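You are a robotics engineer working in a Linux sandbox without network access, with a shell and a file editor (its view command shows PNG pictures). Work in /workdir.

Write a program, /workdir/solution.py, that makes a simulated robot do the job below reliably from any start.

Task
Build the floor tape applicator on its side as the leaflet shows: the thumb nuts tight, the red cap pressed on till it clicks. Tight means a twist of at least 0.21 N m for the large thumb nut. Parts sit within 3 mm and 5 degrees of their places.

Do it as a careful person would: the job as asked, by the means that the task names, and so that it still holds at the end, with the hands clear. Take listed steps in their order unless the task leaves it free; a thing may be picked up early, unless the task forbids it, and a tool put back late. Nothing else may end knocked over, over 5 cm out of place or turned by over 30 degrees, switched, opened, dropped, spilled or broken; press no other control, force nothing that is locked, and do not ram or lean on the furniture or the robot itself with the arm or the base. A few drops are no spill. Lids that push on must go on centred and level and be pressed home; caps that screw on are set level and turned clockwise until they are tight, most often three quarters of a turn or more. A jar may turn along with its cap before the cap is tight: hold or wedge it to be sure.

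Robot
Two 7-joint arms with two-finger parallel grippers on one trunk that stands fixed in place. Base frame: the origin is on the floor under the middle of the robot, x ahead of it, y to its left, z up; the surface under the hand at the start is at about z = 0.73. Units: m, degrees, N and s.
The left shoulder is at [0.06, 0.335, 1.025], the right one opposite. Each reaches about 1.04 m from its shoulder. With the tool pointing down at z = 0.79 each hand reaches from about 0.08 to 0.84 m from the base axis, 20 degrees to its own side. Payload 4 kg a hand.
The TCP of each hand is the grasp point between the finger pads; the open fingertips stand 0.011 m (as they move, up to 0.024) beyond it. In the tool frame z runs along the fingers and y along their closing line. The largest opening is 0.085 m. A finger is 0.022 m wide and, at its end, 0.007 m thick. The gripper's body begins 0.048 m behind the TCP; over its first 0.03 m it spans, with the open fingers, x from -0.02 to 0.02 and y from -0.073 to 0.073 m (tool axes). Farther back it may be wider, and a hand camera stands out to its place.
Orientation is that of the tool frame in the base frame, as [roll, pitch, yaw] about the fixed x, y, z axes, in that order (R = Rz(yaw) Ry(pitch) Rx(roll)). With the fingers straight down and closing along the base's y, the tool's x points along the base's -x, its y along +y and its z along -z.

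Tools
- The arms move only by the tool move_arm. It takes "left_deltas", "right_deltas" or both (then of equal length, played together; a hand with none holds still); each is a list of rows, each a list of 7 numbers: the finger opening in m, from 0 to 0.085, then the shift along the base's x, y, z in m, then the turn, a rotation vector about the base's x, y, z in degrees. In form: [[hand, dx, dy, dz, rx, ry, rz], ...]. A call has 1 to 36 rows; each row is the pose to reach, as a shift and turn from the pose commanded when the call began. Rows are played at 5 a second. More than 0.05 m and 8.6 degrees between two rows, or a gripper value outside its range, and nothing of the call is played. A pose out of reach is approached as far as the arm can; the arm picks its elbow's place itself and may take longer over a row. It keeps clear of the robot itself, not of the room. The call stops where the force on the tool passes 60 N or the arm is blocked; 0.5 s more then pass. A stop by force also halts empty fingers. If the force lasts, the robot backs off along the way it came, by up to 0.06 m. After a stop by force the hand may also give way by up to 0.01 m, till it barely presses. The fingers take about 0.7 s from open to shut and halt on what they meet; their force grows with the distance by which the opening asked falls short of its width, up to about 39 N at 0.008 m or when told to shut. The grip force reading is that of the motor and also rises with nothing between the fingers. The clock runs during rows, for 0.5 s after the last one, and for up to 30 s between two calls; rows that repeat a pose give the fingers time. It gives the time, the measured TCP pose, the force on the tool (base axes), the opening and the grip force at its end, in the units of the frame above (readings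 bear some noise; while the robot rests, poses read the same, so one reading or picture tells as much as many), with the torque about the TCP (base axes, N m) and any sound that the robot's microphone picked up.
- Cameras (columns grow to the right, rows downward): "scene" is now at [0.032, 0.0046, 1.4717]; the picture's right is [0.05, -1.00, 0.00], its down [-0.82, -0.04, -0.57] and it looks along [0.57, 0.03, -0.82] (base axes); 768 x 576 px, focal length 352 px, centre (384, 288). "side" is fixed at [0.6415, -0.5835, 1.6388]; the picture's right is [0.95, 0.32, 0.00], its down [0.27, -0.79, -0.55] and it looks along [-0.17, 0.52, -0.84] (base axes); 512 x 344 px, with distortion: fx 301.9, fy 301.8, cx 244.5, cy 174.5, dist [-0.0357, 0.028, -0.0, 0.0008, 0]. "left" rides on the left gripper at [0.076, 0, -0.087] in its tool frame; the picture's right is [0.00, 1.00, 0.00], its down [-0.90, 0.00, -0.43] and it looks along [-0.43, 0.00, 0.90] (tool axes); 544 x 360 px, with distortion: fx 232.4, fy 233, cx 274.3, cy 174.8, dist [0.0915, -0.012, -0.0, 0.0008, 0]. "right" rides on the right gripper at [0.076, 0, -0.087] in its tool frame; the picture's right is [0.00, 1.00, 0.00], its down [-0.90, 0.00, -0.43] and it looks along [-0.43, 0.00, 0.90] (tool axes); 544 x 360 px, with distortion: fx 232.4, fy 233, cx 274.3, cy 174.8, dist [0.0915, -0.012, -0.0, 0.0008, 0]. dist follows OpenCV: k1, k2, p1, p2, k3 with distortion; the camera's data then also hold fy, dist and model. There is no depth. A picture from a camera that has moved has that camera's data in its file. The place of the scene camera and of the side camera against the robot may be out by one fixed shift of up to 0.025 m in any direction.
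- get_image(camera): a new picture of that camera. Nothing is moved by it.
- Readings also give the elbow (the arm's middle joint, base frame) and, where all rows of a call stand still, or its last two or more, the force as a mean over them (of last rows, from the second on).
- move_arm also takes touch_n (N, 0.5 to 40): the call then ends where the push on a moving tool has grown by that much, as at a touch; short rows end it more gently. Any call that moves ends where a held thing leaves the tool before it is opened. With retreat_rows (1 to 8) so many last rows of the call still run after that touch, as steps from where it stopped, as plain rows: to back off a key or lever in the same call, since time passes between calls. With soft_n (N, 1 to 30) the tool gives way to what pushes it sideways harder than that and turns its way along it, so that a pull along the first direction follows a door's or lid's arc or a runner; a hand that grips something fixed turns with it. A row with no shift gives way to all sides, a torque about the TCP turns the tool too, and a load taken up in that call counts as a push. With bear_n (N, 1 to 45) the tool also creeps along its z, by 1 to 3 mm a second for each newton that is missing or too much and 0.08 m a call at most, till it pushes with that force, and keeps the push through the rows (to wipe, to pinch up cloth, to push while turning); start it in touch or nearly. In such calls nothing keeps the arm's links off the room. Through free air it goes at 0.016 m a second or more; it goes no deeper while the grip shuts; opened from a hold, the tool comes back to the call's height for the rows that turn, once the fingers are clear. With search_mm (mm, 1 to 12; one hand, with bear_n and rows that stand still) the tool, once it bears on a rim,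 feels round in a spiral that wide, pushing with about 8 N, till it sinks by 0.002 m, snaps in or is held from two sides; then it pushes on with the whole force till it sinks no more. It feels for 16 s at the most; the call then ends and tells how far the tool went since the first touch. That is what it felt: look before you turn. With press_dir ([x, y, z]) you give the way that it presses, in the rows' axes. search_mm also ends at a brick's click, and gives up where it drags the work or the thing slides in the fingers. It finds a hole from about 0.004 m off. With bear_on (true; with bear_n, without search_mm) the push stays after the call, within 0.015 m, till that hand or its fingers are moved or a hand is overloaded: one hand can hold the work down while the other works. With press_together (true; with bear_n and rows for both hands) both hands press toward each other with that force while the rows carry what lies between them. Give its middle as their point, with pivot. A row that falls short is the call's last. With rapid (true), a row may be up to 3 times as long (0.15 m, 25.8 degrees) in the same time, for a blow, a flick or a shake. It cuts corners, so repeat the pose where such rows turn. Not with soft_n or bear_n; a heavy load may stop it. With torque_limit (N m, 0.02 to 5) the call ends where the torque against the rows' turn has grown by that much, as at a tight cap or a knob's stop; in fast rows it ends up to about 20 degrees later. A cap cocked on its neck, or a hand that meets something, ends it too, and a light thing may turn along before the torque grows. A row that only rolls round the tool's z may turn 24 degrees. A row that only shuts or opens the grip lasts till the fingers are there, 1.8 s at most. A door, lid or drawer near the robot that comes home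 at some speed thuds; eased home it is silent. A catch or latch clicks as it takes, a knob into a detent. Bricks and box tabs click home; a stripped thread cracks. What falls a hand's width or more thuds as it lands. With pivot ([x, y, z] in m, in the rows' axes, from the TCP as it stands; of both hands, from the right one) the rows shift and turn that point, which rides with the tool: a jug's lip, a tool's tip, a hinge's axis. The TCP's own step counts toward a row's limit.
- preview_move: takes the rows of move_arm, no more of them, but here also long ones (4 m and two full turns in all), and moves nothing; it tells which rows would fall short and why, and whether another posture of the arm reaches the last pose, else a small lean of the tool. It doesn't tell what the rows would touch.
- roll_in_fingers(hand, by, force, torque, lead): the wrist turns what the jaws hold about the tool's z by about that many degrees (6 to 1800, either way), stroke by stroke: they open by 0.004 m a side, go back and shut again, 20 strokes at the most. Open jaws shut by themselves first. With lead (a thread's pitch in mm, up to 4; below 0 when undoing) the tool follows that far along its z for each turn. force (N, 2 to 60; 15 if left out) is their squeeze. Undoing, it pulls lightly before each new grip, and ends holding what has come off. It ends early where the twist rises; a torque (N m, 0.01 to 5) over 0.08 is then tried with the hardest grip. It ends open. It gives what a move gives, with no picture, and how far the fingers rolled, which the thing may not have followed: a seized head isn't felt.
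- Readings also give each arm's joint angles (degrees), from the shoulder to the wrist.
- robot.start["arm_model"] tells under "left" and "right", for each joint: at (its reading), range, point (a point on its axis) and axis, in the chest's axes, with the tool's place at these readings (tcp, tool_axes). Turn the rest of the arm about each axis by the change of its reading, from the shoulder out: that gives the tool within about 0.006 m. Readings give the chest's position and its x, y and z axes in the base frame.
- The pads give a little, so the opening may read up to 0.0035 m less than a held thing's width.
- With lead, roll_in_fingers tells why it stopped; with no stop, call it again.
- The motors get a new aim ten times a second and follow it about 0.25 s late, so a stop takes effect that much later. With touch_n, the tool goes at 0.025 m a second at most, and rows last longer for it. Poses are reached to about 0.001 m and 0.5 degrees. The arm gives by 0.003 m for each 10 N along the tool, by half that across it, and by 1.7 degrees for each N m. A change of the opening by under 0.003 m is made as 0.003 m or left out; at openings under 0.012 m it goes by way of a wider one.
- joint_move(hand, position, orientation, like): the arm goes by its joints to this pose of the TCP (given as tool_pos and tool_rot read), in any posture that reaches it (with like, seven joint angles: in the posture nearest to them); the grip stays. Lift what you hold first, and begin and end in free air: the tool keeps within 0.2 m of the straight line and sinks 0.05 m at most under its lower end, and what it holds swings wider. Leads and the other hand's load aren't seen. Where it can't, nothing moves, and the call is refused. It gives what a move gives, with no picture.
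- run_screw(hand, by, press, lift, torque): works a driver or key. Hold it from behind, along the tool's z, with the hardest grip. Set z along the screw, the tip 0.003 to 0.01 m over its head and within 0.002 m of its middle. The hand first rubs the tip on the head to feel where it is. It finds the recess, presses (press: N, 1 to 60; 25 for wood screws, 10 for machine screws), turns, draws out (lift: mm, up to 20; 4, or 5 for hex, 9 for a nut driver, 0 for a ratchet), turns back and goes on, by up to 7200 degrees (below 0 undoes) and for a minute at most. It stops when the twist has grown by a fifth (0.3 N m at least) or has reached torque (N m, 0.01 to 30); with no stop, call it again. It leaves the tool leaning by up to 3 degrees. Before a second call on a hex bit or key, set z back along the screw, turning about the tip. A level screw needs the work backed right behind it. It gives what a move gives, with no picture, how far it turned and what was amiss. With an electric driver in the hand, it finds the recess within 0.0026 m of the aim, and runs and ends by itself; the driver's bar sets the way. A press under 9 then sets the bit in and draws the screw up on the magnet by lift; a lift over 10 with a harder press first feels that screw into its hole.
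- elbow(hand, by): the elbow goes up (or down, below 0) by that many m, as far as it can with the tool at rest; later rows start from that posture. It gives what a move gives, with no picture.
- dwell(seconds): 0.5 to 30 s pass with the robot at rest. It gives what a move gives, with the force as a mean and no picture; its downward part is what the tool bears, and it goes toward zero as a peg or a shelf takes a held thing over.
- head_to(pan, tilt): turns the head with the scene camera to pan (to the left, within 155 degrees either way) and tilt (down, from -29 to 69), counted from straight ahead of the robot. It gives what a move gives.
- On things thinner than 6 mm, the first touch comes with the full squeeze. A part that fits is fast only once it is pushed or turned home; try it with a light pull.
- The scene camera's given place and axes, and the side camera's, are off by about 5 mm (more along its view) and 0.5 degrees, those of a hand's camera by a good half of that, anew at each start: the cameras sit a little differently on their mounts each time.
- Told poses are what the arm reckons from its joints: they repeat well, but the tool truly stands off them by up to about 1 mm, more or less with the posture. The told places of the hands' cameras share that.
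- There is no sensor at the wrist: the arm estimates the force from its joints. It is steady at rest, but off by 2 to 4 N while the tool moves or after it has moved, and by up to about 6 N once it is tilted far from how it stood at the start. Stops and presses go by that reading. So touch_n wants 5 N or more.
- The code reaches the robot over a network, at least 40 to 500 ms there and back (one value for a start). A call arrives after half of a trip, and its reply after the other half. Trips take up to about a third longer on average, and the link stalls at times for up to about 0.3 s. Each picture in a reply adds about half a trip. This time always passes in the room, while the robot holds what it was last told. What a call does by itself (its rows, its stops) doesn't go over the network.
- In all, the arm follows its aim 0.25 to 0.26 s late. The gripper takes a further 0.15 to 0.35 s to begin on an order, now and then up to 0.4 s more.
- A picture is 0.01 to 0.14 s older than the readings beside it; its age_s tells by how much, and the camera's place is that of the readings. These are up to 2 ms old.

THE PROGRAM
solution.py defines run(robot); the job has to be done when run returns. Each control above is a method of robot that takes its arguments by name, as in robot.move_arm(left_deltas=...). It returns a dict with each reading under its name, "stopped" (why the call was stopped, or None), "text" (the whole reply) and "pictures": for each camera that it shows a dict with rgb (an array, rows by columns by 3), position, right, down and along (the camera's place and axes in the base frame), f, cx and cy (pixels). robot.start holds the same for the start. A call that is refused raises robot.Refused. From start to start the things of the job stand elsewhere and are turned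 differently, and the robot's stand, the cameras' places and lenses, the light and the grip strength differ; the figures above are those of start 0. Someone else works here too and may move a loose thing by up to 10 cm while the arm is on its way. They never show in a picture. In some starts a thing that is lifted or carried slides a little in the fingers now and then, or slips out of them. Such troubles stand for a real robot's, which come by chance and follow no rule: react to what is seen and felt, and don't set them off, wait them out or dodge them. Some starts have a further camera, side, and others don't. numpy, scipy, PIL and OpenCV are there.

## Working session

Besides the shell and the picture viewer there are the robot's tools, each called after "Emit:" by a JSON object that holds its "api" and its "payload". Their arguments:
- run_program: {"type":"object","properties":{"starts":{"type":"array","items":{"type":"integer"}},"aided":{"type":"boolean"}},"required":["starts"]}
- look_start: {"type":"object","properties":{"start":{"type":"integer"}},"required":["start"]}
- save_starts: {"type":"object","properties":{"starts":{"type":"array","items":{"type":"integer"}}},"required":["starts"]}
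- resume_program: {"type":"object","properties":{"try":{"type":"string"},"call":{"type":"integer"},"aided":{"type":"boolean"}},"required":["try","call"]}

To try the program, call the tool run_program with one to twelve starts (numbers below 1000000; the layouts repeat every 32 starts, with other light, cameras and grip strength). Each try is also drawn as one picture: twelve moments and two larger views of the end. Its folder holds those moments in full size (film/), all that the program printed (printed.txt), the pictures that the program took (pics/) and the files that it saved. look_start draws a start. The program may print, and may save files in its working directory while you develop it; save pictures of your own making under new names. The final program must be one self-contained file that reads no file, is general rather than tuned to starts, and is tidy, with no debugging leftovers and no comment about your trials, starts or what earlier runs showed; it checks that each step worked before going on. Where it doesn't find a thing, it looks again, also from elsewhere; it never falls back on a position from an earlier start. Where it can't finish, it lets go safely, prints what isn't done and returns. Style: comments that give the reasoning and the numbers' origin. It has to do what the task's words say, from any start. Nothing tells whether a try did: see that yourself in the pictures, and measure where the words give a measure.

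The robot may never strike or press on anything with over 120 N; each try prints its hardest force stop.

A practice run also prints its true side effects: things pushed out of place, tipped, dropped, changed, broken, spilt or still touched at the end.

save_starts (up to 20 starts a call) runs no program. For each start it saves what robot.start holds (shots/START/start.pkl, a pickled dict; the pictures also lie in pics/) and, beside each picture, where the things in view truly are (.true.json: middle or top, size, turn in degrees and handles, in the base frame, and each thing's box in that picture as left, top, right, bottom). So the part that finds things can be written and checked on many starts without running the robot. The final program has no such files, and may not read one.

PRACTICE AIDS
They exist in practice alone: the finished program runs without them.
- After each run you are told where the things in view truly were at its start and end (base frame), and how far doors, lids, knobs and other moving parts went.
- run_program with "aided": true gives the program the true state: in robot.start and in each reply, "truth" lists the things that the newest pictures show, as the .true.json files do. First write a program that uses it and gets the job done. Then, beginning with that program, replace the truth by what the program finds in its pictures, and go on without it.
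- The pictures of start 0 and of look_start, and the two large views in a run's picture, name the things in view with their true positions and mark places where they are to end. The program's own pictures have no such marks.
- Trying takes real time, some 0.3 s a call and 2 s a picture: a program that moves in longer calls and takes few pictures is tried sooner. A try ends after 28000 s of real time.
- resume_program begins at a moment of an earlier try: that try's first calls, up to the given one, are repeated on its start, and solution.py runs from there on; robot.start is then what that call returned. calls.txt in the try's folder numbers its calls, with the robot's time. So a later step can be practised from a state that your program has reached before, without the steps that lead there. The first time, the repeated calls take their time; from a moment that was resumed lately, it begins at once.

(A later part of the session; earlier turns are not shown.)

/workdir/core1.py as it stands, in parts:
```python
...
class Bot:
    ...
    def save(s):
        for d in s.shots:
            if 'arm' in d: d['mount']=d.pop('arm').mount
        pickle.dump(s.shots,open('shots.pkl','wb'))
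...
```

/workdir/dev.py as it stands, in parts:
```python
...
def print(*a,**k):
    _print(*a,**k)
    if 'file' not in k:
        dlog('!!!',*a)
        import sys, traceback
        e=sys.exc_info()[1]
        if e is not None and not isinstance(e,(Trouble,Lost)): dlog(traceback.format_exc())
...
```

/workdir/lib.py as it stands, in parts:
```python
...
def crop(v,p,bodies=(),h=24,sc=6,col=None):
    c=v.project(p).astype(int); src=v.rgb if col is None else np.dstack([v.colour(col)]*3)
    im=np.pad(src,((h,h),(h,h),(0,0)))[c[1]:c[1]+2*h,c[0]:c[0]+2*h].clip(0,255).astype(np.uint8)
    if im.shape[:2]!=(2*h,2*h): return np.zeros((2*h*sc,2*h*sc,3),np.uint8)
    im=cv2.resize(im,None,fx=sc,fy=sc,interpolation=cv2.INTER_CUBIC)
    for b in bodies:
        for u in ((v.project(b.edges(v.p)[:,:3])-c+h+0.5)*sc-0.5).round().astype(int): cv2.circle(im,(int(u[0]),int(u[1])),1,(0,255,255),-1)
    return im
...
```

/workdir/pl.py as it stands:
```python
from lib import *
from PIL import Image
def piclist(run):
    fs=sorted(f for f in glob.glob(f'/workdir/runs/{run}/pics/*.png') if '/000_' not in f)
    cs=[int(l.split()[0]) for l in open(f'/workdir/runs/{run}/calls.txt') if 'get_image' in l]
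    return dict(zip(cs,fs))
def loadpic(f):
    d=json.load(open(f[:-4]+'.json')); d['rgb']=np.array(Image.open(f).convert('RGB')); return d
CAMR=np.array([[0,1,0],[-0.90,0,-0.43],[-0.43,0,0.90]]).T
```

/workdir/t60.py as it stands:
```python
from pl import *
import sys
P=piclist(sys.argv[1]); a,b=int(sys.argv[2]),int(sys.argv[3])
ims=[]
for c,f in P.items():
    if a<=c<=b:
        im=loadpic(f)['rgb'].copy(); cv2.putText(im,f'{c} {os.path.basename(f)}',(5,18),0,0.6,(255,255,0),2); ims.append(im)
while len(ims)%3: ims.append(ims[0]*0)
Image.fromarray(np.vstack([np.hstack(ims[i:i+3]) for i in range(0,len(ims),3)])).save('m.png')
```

Emit:
{"api": "run_program", "payload": {"starts": [75,78,101,113,121,151]}}

```text
start 75: the program ran to its end; ended at 1215 s after 683 calls; force stops 0; side effects: none; picture: runs/044_start75/film.png
truly, at the start (base frame, m): applicator wheel middle [0.703, 0.37, 0.748], turned -90.0 degrees; applicator wheel middle [0.78, 0.282, 0.738], turned -68.0 degrees; axle spacer middle [0.746, 0.089, 0.761], turned -123.0 degrees; pressure roller middle [0.536, -0.203, 0.777], turned -4.0 degrees; guide roller middle [0.438, -0.123, 0.777], turned 117.0 degrees; spool disc middle [0.628, -0.28, 0.75], turned -90.0 degrees; blue court tape roll middle [0.451, -0.399, 0.765], turned 52.0 degrees; spool hub middle [0.627, -0.392, 0.765], turned 3.0 degrees; applicator handle middle [0.623, 0.313, 0.777], turned -90.0 degrees; side frame middle [0.496, 0.295, 0.752], turned -90.0 degrees; steel washer middle [0.718, -0.045, 0.749], turned -90.0 degrees; steel washer middle [0.718, -0.1, 0.749], turned -90.0 degrees; steel washer middle [0.718, -0.155, 0.749], turned -90.0 degrees; large thumb nut middle [0.772, -0.348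, 0.737], turned -49.0 degrees; large thumb nut middle [0.718, -0.288, 0.747], turned -90.0 degrees; large thumb nut middle [0.718, -0.351, 0.747], turned -90.0 degrees
truly, at the end (base frame, m): applicator wheel middle [0.498, 0.059, 0.76], turned -96.0 degrees; applicator wheel middle [0.498, 0.059, 0.818], turned -86.0 degrees; axle spacer middle [0.498, 0.059, 0.789], turned -126.0 degrees; pressure roller middle [0.478, -0.12, 0.789], turned -23.0 degrees; guide roller middle [0.486, -0.046, 0.789], turned 21.0 degrees; spool disc middle [0.584, -0.044, 0.762], turned 13.0 degrees; blue court tape roll middle [0.585, -0.045, 0.781], turned 31.0 degrees; spool hub middle [0.584, -0.044, 0.801], turned 28.0 degrees; applicator handle middle [0.653, 0.105, 0.789], turned 40.0 degrees; side frame middle [0.538, -0.03, 0.83], turned -95.0 degrees; steel washer middle [0.478, -0.12, 0.835], turned -25.0 degrees; steel washer middle [0.498, 0.059, 0.835], turned 145.0 degrees; large thumb nut middle [0.598, 0.06, 0.843], turned -104.0 degrees; large thumb nut middle [0.497, 0.059, 0.844], turned 127.0 degrees; large thumb nut middle [0.477, -0.12, 0.844], turned -91.0 degrees; spool cap middle [0.584, -0.044, 0.843], turned -103.0 degrees
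The applicator is built.

start 78: the program ran to its end; ended at 1501 s after 710 calls; force stops 0; side effects: none; picture: runs/044_start78/film.png
truly, at the start (base frame, m): applicator wheel middle [0.674, 0.127, 0.748], turned -92.0 degrees; applicator wheel middle [0.711, 0.286, 0.745], turned -170.0 degrees; axle spacer middle [0.669, 0.04, 0.761], turned 170.0 degrees; pressure roller middle [0.484, -0.19, 0.777], turned -99.0 degrees; guide roller middle [0.381, -0.145, 0.777], turned 2.0 degrees; spool disc middle [0.578, -0.28, 0.75], turned -90.0 degrees; blue court tape roll middle [0.382, -0.413, 0.765], turned -22.0 degrees; spool hub middle [0.564, -0.393, 0.765], turned 85.0 degrees; applicator handle middle [0.553, 0.4, 0.764], turned -96.0 degrees; side frame middle [0.446, 0.295, 0.752], turned -90.0 degrees; steel washer middle [0.668, -0.045, 0.749], turned -90.0 degrees; steel washer middle [0.668, -0.1, 0.749], turned -90.0 degrees; steel washer middle [0.668, -0.155, 0.749], turned -90.0 degrees; large thumb nut middle [0.614, -0.162, 0.747], turned -168.0 degrees; large thumb nut middle [0.668, -0.288, 0.747], turned -90.0 degrees; large thumb nut middle [0.667, -0.375, 0.747], turned -177.0 degrees
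truly, at the end (base frame, m): applicator wheel middle [0.433, 0.049, 0.76], turned -76.0 degrees; applicator wheel middle [0.433, 0.049, 0.818], turned 177.0 degrees; axle spacer middle [0.433, 0.049, 0.789], turned -173.0 degrees; pressure roller middle [0.434, -0.132, 0.789], turned -113.0 degrees; guide roller middle [0.433, -0.057, 0.789], turned -12.0 degrees; spool disc middle [0.529, -0.044, 0.762], turned 124.0 degrees; blue court tape roll middle [0.53, -0.043, 0.781], turned 10.0 degrees; spool hub middle [0.53, -0.044, 0.801], turned -49.0 degrees; applicator handle middle [0.582, 0.112, 0.789], turned 46.0 degrees; side frame middle [0.483, -0.035, 0.83], turned -89.0 degrees; steel washer middle [0.532, 0.061, 0.835], turned 172.0 degrees; steel washer middle [0.433, 0.048, 0.835], turned 137.0 degrees; steel washer middle [0.433, -0.131, 0.835], turned -33.0 degrees; large thumb nut middle [0.433, 0.049, 0.844], turned 74.0 degrees; large thumb nut middle [0.433, -0.132, 0.844], turned -46.0 degrees; large thumb nut middle [0.532, 0.061, 0.843], turned 26.0 degrees
spool disc on S: the right arm was stopped: stopped in row 4 (right hand): the held thing left the tool; the commanded pose is now the measured one
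spool hub on S: the spool hub isn't where it was
The applicator is built.

start 101: the program ran to its end; ended at 1443 s after 797 calls; force stops 0; side effects: none; picture: runs/044_start101/film.png
truly, at the start (base frame, m): applicator wheel middle [0.703, 0.37, 0.748], turned -90.0 degrees; applicator wheel middle [0.774, 0.284, 0.743], turned -126.0 degrees; axle spacer middle [0.706, 0.193, 0.761], turned -78.0 degrees; pressure roller middle [0.459, -0.196, 0.777], turned -169.0 degrees; guide roller middle [0.522, -0.175, 0.777], turned -13.0 degrees; spool disc middle [0.628, -0.28, 0.75], turned -90.0 degrees; blue court tape roll middle [0.448, -0.429, 0.765], turned 57.0 degrees; spool hub middle [0.623, -0.429, 0.765], turned 127.0 degrees; applicator handle middle [0.623, 0.314, 0.777], turned -90.0 degrees; side frame middle [0.496, 0.295, 0.752], turned -90.0 degrees; steel washer middle [0.718, -0.045, 0.749], turned -90.0 degrees; steel washer middle [0.718, -0.1, 0.749], turned -90.0 degrees; steel washer middle [0.718, -0.155, 0.749], turned -90.0 degrees; large thumb nut middle [0.778, -0.336, 0.737], turned 47.0 degrees; large thumb nut middle [0.392, -0.289, 0.747], turned 169.0 degrees; large thumb nut middle [0.718, -0.289, 0.747], turned 80.0 degrees
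truly, at the end (base frame, m): applicator wheel middle [0.494, 0.057, 0.76], turned -94.0 degrees; applicator wheel middle [0.494, 0.057, 0.818], turned 166.0 degrees; axle spacer middle [0.494, 0.056, 0.789], turned -54.0 degrees; pressure roller middle [0.48, -0.123, 0.789], turned 175.0 degrees; guide roller middle [0.486, -0.048, 0.789], turned -73.0 degrees; spool disc middle [0.583, -0.043, 0.762], turned -66.0 degrees; blue court tape roll middle [0.583, -0.043, 0.781], turned 54.0 degrees; spool hub middle [0.583, -0.043, 0.801], turned 154.0 degrees; applicator handle middle [0.647, 0.108, 0.789], turned 42.0 degrees; side frame middle [0.537, -0.031, 0.83], turned -93.0 degrees; steel washer middle [0.594, 0.061, 0.835], turned -104.0 degrees; steel washer middle [0.48, -0.123, 0.835], turned -27.0 degrees; steel washer middle [0.494, 0.057, 0.835], turned 147.0 degrees; large thumb nut middle [0.594, 0.061, 0.843], turned -34.0 degrees; large thumb nut middle [0.479, -0.123, 0.844], turned -135.0 degrees; large thumb nut middle [0.494, 0.057, 0.844], turned -35.0 degrees
red cap on S: the red cap isn't where it was
The applicator is built.

start 113: the program ran to its end; ended at 1496 s after 927 calls; force stops 0; side effects: none; picture: runs/044_start113/film.png
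truly, at the start (base frame, m): applicator wheel middle [0.703, 0.32, 0.748], turned -90.0 degrees; applicator wheel middle [0.781, 0.247, 0.738], turned 8.0 degrees; axle spacer middle [0.723, 0.076, 0.761], turned 63.0 degrees; pressure roller middle [0.542, -0.313, 0.777], turned -177.0 degrees; guide roller middle [0.485, -0.293, 0.777], turned 110.0 degrees; spool disc middle [0.628, -0.33, 0.75], turned -90.0 degrees; blue court tape roll middle [0.465, -0.463, 0.765], turned -124.0 degrees; spool hub middle [0.628, -0.455, 0.765], turned -90.0 degrees; applicator handle middle [0.623, 0.264, 0.777], turned -90.0 degrees; side frame middle [0.496, 0.245, 0.752], turned -90.0 degrees; steel washer middle [0.718, -0.095, 0.749], turned -90.0 degrees; steel washer middle [0.718, -0.15, 0.749], turned -90.0 degrees; steel washer middle [0.718, -0.205, 0.749], turned -90.0 degrees; large thumb nut middle [0.77, -0.394, 0.737], turned -159.0 degrees; large thumb nut middle [0.742, -0.322, 0.747], turned 8.0 degrees; large thumb nut middle [0.718, -0.401, 0.747], turned -90.0 degrees
truly, at the end (base frame, m): applicator wheel middle [0.504, 0.061, 0.76], turned -121.0 degrees; applicator wheel middle [0.504, 0.061, 0.818], turned -25.0 degrees; axle spacer middle [0.504, 0.061, 0.789], turned 20.0 degrees; pressure roller middle [0.405, -0.089, 0.789], turned 136.0 degrees; guide roller middle [0.446, -0.027, 0.789], turned 79.0 degrees; spool disc middle [0.533, -0.069, 0.762], turned -107.0 degrees; blue court tape roll middle [0.535, -0.069, 0.781], turned -125.0 degrees; spool hub middle [0.534, -0.069, 0.801], turned -101.0 degrees; applicator handle middle [0.663, 0.032, 0.789], turned 13.0 degrees; side frame middle [0.5, -0.036, 0.83], turned -122.0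 degrees; steel washer middle [0.405, -0.089, 0.835], turned -56.0 degrees; steel washer middle [0.594, 0.017, 0.835], turned 117.0 degrees; steel washer middle [0.504, 0.062, 0.835], turned 116.0 degrees; large thumb nut middle [0.594, 0.016, 0.843], turned 41.0 degrees; large thumb nut middle [0.405, -0.089, 0.844], turned -31.0 degrees; large thumb nut middle [0.504, 0.061, 0.844], turned 163.0 degrees
thumb nut on H: the base frame can't be made out
thumb nut on H: the base frame can't be made out
thumb nut on H: the base frame can't be made out
thumb nut on H: the base frame can't be made out
thumb nut on H: the base frame can't be made out
thumb nut on H: the base frame can't be made out
thumb nut on H: the base frame can't be made out
thumb nut on H: the base frame can't be made out
thumb nut on H: the base frame can't be made out
thumb nut on H: the base frame can't be made out
thumb nut on H: the base frame can't be made out
thumb nut on H: the base frame can't be made out
thumb nut on H: the base frame can't be made out
thumb nut on H: the base frame can't be made out
Stopped: the thumb nut couldn't be put on H. Not done: thumb nut on H

start 121: the program ran to its end; ended at 1380 s after 778 calls; force stops 0; side effects: none; picture: runs/044_start121/film.png
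truly, at the start (base frame, m): applicator wheel middle [0.703, 0.42, 0.748], turned -90.0 degrees; applicator wheel middle [0.743, 0.321, 0.748], turned 176.0 degrees; axle spacer middle [0.703, 0.04, 0.761], turned 5.0 degrees; pressure roller middle [0.522, -0.147, 0.777], turned 65.0 degrees; guide roller middle [0.527, -0.406, 0.777], turned -17.0 degrees; spool disc middle [0.616, -0.195, 0.75], turned -93.0 degrees; blue court tape roll middle [0.476, -0.298, 0.765], turned -108.0 degrees; spool hub middle [0.628, -0.355, 0.765], turned -90.0 degrees; applicator handle middle [0.623, 0.364, 0.777], turned -90.0 degrees; side frame middle [0.496, 0.345, 0.752], turned -90.0 degrees; steel washer middle [0.718, 0.005, 0.749], turned -90.0 degrees; steel washer middle [0.718, -0.05, 0.749], turned -90.0 degrees; steel washer middle [0.718, -0.105, 0.749], turned -90.0 degrees; large thumb nut middle [0.718, -0.175, 0.747], turned -90.0 degrees; large thumb nut middle [0.706, -0.232, 0.747], turned 170.0 degrees; large thumb nut middle [0.756, -0.287, 0.744], turned -103.0 degrees
truly, at the end (base frame, m): applicator wheel middle [0.496, 0.106, 0.76], turned -94.0 degrees; applicator wheel middle [0.497, 0.106, 0.818], turned -172.0 degrees; axle spacer middle [0.497, 0.107, 0.789], turned -103.0 degrees; pressure roller middle [0.48, -0.073, 0.789], turned 46.0 degrees; guide roller middle [0.487, 0.002, 0.789], turned -79.0 degrees; spool disc middle [0.584, 0.005, 0.762], turned 35.0 degrees; blue court tape roll middle [0.585, 0.005, 0.781], turned -171.0 degrees; spool hub middle [0.585, 0.005, 0.801], turned -67.0 degrees; applicator handle middle [0.651, 0.157, 0.789], turned 41.0 degrees; side frame middle [0.539, 0.018, 0.83], turned -94.0 degrees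; steel washer middle [0.496, 0.107, 0.835], turned -101.0 degrees; steel washer middle [0.597, 0.109, 0.835], turned -148.0 degrees; steel washer middle [0.48, -0.073, 0.835], turned -86.0 degrees; large thumb nut middle [0.479, -0.073, 0.844], turned -111.0 degrees; large thumb nut middle [0.496, 0.107, 0.844], turned 46.0 degrees; large thumb nut middle [0.596, 0.11, 0.843], turned -140.0 degrees
spacer on A: the left arm was stopped: stopped in row 4 (left hand): the held thing left the tool; the commanded pose is now the measured one
The applicator is built.

start 151: the program ran to its end; ended at 881 s after 523 calls; force stops 0; side effects: none; picture: runs/044_start151/film.png
truly, at the start (base frame, m): applicator wheel middle [0.753, 0.37, 0.748], turned -90.0 degrees; applicator wheel middle [0.828, 0.27, 0.738], turned -84.0 degrees; axle spacer middle [0.728, -0.022, 0.761], turned -127.0 degrees; pressure roller middle [0.575, -0.205, 0.777], turned -23.0 degrees; guide roller middle [0.49, -0.21, 0.777], turned -23.0 degrees; spool disc middle [0.688, -0.246, 0.75], turned 137.0 degrees; blue court tape roll middle [0.486, -0.345, 0.765], turned 172.0 degrees; spool hub middle [0.678, -0.405, 0.765], turned -90.0 degrees; applicator handle middle [0.665, 0.419, 0.771], turned 74.0 degrees; side frame middle [0.546, 0.295, 0.752], turned -90.0 degrees; steel washer middle [0.768, -0.1, 0.749], turned -90.0 degrees; steel washer middle [0.768, -0.155, 0.749], turned -90.0 degrees; large thumb nut middle [0.745, 0.055, 0.747], turned -24.0 degrees; large thumb nut middle [0.787, -0.272, 0.747], turned 4.0 degrees; large thumb nut middle [0.768, -0.351, 0.747], turned -90.0 degrees; spool cap middle [0.776, -0.433, 0.749], turned 166.0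 degrees
truly, at the end (base frame, m): applicator wheel middle [0.541, 0.053, 0.76], turned -97.0 degrees; applicator wheel middle [0.541, 0.053, 0.818], turned -116.0 degrees; axle spacer middle [0.54, 0.052, 0.789], turned 176.0 degrees; pressure roller middle [0.532, -0.127, 0.789], turned -39.0 degrees; guide roller middle [0.536, -0.052, 0.789], turned -98.0 degrees; spool disc middle [0.633, -0.044, 0.762], turned 168.0 degrees; blue court tape roll middle [0.633, -0.045, 0.781], turned 99.0 degrees; spool hub middle [0.633, -0.044, 0.801], turned -32.0 degrees; applicator handle middle [0.692, 0.109, 0.789], turned 44.0 degrees; side frame middle [0.587, -0.034, 0.83], turned -91.0 degrees; steel washer middle [0.544, -0.095, 0.845], turned 73.0 degrees; steel washer middle [0.54, 0.053, 0.835], turned -144.0 degrees; large thumb nut middle [0.745, 0.055, 0.747], turned -24.0 degrees; large thumb nut middle [0.787, -0.272, 0.747], turned 4.0 degrees; large thumb nut middle [0.768, -0.351, 0.747], turned -90.0 degrees; spool cap middle [0.776, -0.433, 0.749], turned 166.0 degrees
truly, parts that move: store door lever turns from 0 (shut) to 40 (open) degrees: -0 at the start, -0 to -0 on the way, -0 at the end
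washer on P: the washer has slipped out
washer on P: the washer isn't on its stud
washer on P: the right arm was stopped: stopped in row 3 (right hand): the held thing left the tool; the commanded pose is now the measured one
washer on P: the washer isn't on its stud
Stopped: no washer is to be found. Not done: washer on P, washer on H, red cap on S, thumb nut on A, thumb nut on P, thumb nut on H
```

```bash
cd /workdir; cp final.py final_044.py; cp -r src src_044; awk '{print $1,$2,$4}' runs/044_start113/calls.txt | sed -n 370,930p | awk '{if($3!=p){printf "%s%s %s",($3=="get_image"?"\n":" "),$1,substr($3,1,3); p=$3} else printf " %.1f",$2-t; t=$2}' | sed -E 's/( 1\.[0-9]){8}/ 8x/g'; python3 t60.py 044_start113 690 905; python3 -c "
from PIL import Image
m=Image.open('m.png'); m.resize((m.width*3//4,m.height*3//4)).save('m1.png')"; python3 t60.py 044_start151 295 470; python3 -c "
from PIL import Image
m=Image.open('m.png'); print(m.size); h=360*6
m.crop((0,0,m.width,h)).save('m2.png'); m.crop((0,h,m.width,min(2*h,m.height))).save('m3.png')"
```

```text
 370 mov 1.6 1.6 1.3 2.0 3.2
376 get 377 mov
378 get 379 mov 2.6 1.4 1.6 1.3
384 get 385 mov 3.3
387 get 388 mov 1.6 3.6 8x 1.1 4.9 1.4 4.6
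403 get 404 mov 1.5 6.4 1.4 4.8
409 get 410 mov 1.5 5.0 8x 1.2 1.1 2.6 1.4 4.7
426 get 427 mov 1.4 6.0 1.8 4.9
432 get 433 mov 8x 1.2 1.2 1.2 5.3 1.4 5.0
448 get 449 mov 1.4 6.4 1.4 4.9
454 get 455 mov 8x 8x 8x 8x 8x 1.1 3.0 1.4 5.0
500 get 501 mov 1.3 6.0 1.2 5.0
506 get 507 mov 1.4 3.2 1.2 1.2 1.2 1.2 1.3 1.4 1.2
517 get 518 mov
519 get 520 mov
521 get 522 mov
523 get 524 mov
525 get 526 mov
527 get 528 mov
529 get 530 mov
531 get 532 mov 533 elb 534 mov
535 get 536 mov 1.6 1.4 1.4 1.9 2.5
542 get 543 mov
544 get 545 mov
546 get 547 mov 2.6 1.3 1.4 1.4
552 get 553 mov 2.4
555 get 556 mov 1.3 6.4 1.4 4.5
561 get 562 mov 1.5 2.5 8x 1.2 4.4 1.4 4.4
577 get 578 mov 1.4 2.1 8x 1.2 4.7 1.6 4.6
593 get 594 mov 8x 1.2 1.2 1.2 4.8 1.3 4.8
609 get 610 mov 1.5 8.0 1.4 4.9
615 get 616 mov 1.4 3.6 8x 8x 8x 1.2 1.1 1.2 1.2 1.2 2.6 1.5 4.8
651 get 652 mov 1.3 6.8 1.2 4.9
657 get 658 mov 1.4 6.0 1.4 4.9
663 get 664 mov 1.4 3.3 8x 1.1 1.2 1.2 1.4 1.4 1.3
681 get 682 mov
683 get 684 mov
685 get 686 mov 1.5 1.4 1.4 2.0 2.5 692 elb 693 mov
694 get 695 mov
696 get 697 mov 3.1 4.0 1.0 1.4 1.4 1.4
704 get 705 mov 2.8 2.8 708 elb
709 get 710 mov 1.8 6.4 1.8 4.7
715 get 716 mov 1.5 6.0 1.8 5.2
721 get 722 mov 8x 1.2 1.2 1.2 6.5 1.8 5.2
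737 get 738 mov 8x 8x 8x 8x 8x 8x 1.2 1.2 1.1 3.4 1.8 5.1
793 get 794 mov 8x 8x 1.2 1.2 1.1 1.2 1.2 4.0 1.8 4.9
819 get 820 mov 1.4 6.8 1.8 5.1
825 get 826 mov 1.3 6.5 1.8 5.2
831 get 832 mov 1.6 6.0 1.8 5.1
837 get 838 mov 8x 8x 8x 8x 8x 8x 1.2 1.1 3.2 2.0 5.0
892 get 893 mov 1.3 7.2 1.4 5.1
898 get 899 mov 0.8
901 get 902 mov
903 get 904 mov
905 get 906 mov
907 get 908 mov
909 get 910 mov
911 get 912 mov
913 get 914 mov
915 get 916 mov
917 get 918 mov
919 get 920 mov
921 get 922 mov
923 get 924 mov
925 get 926 mov 927 elb(1632, 8640)
```

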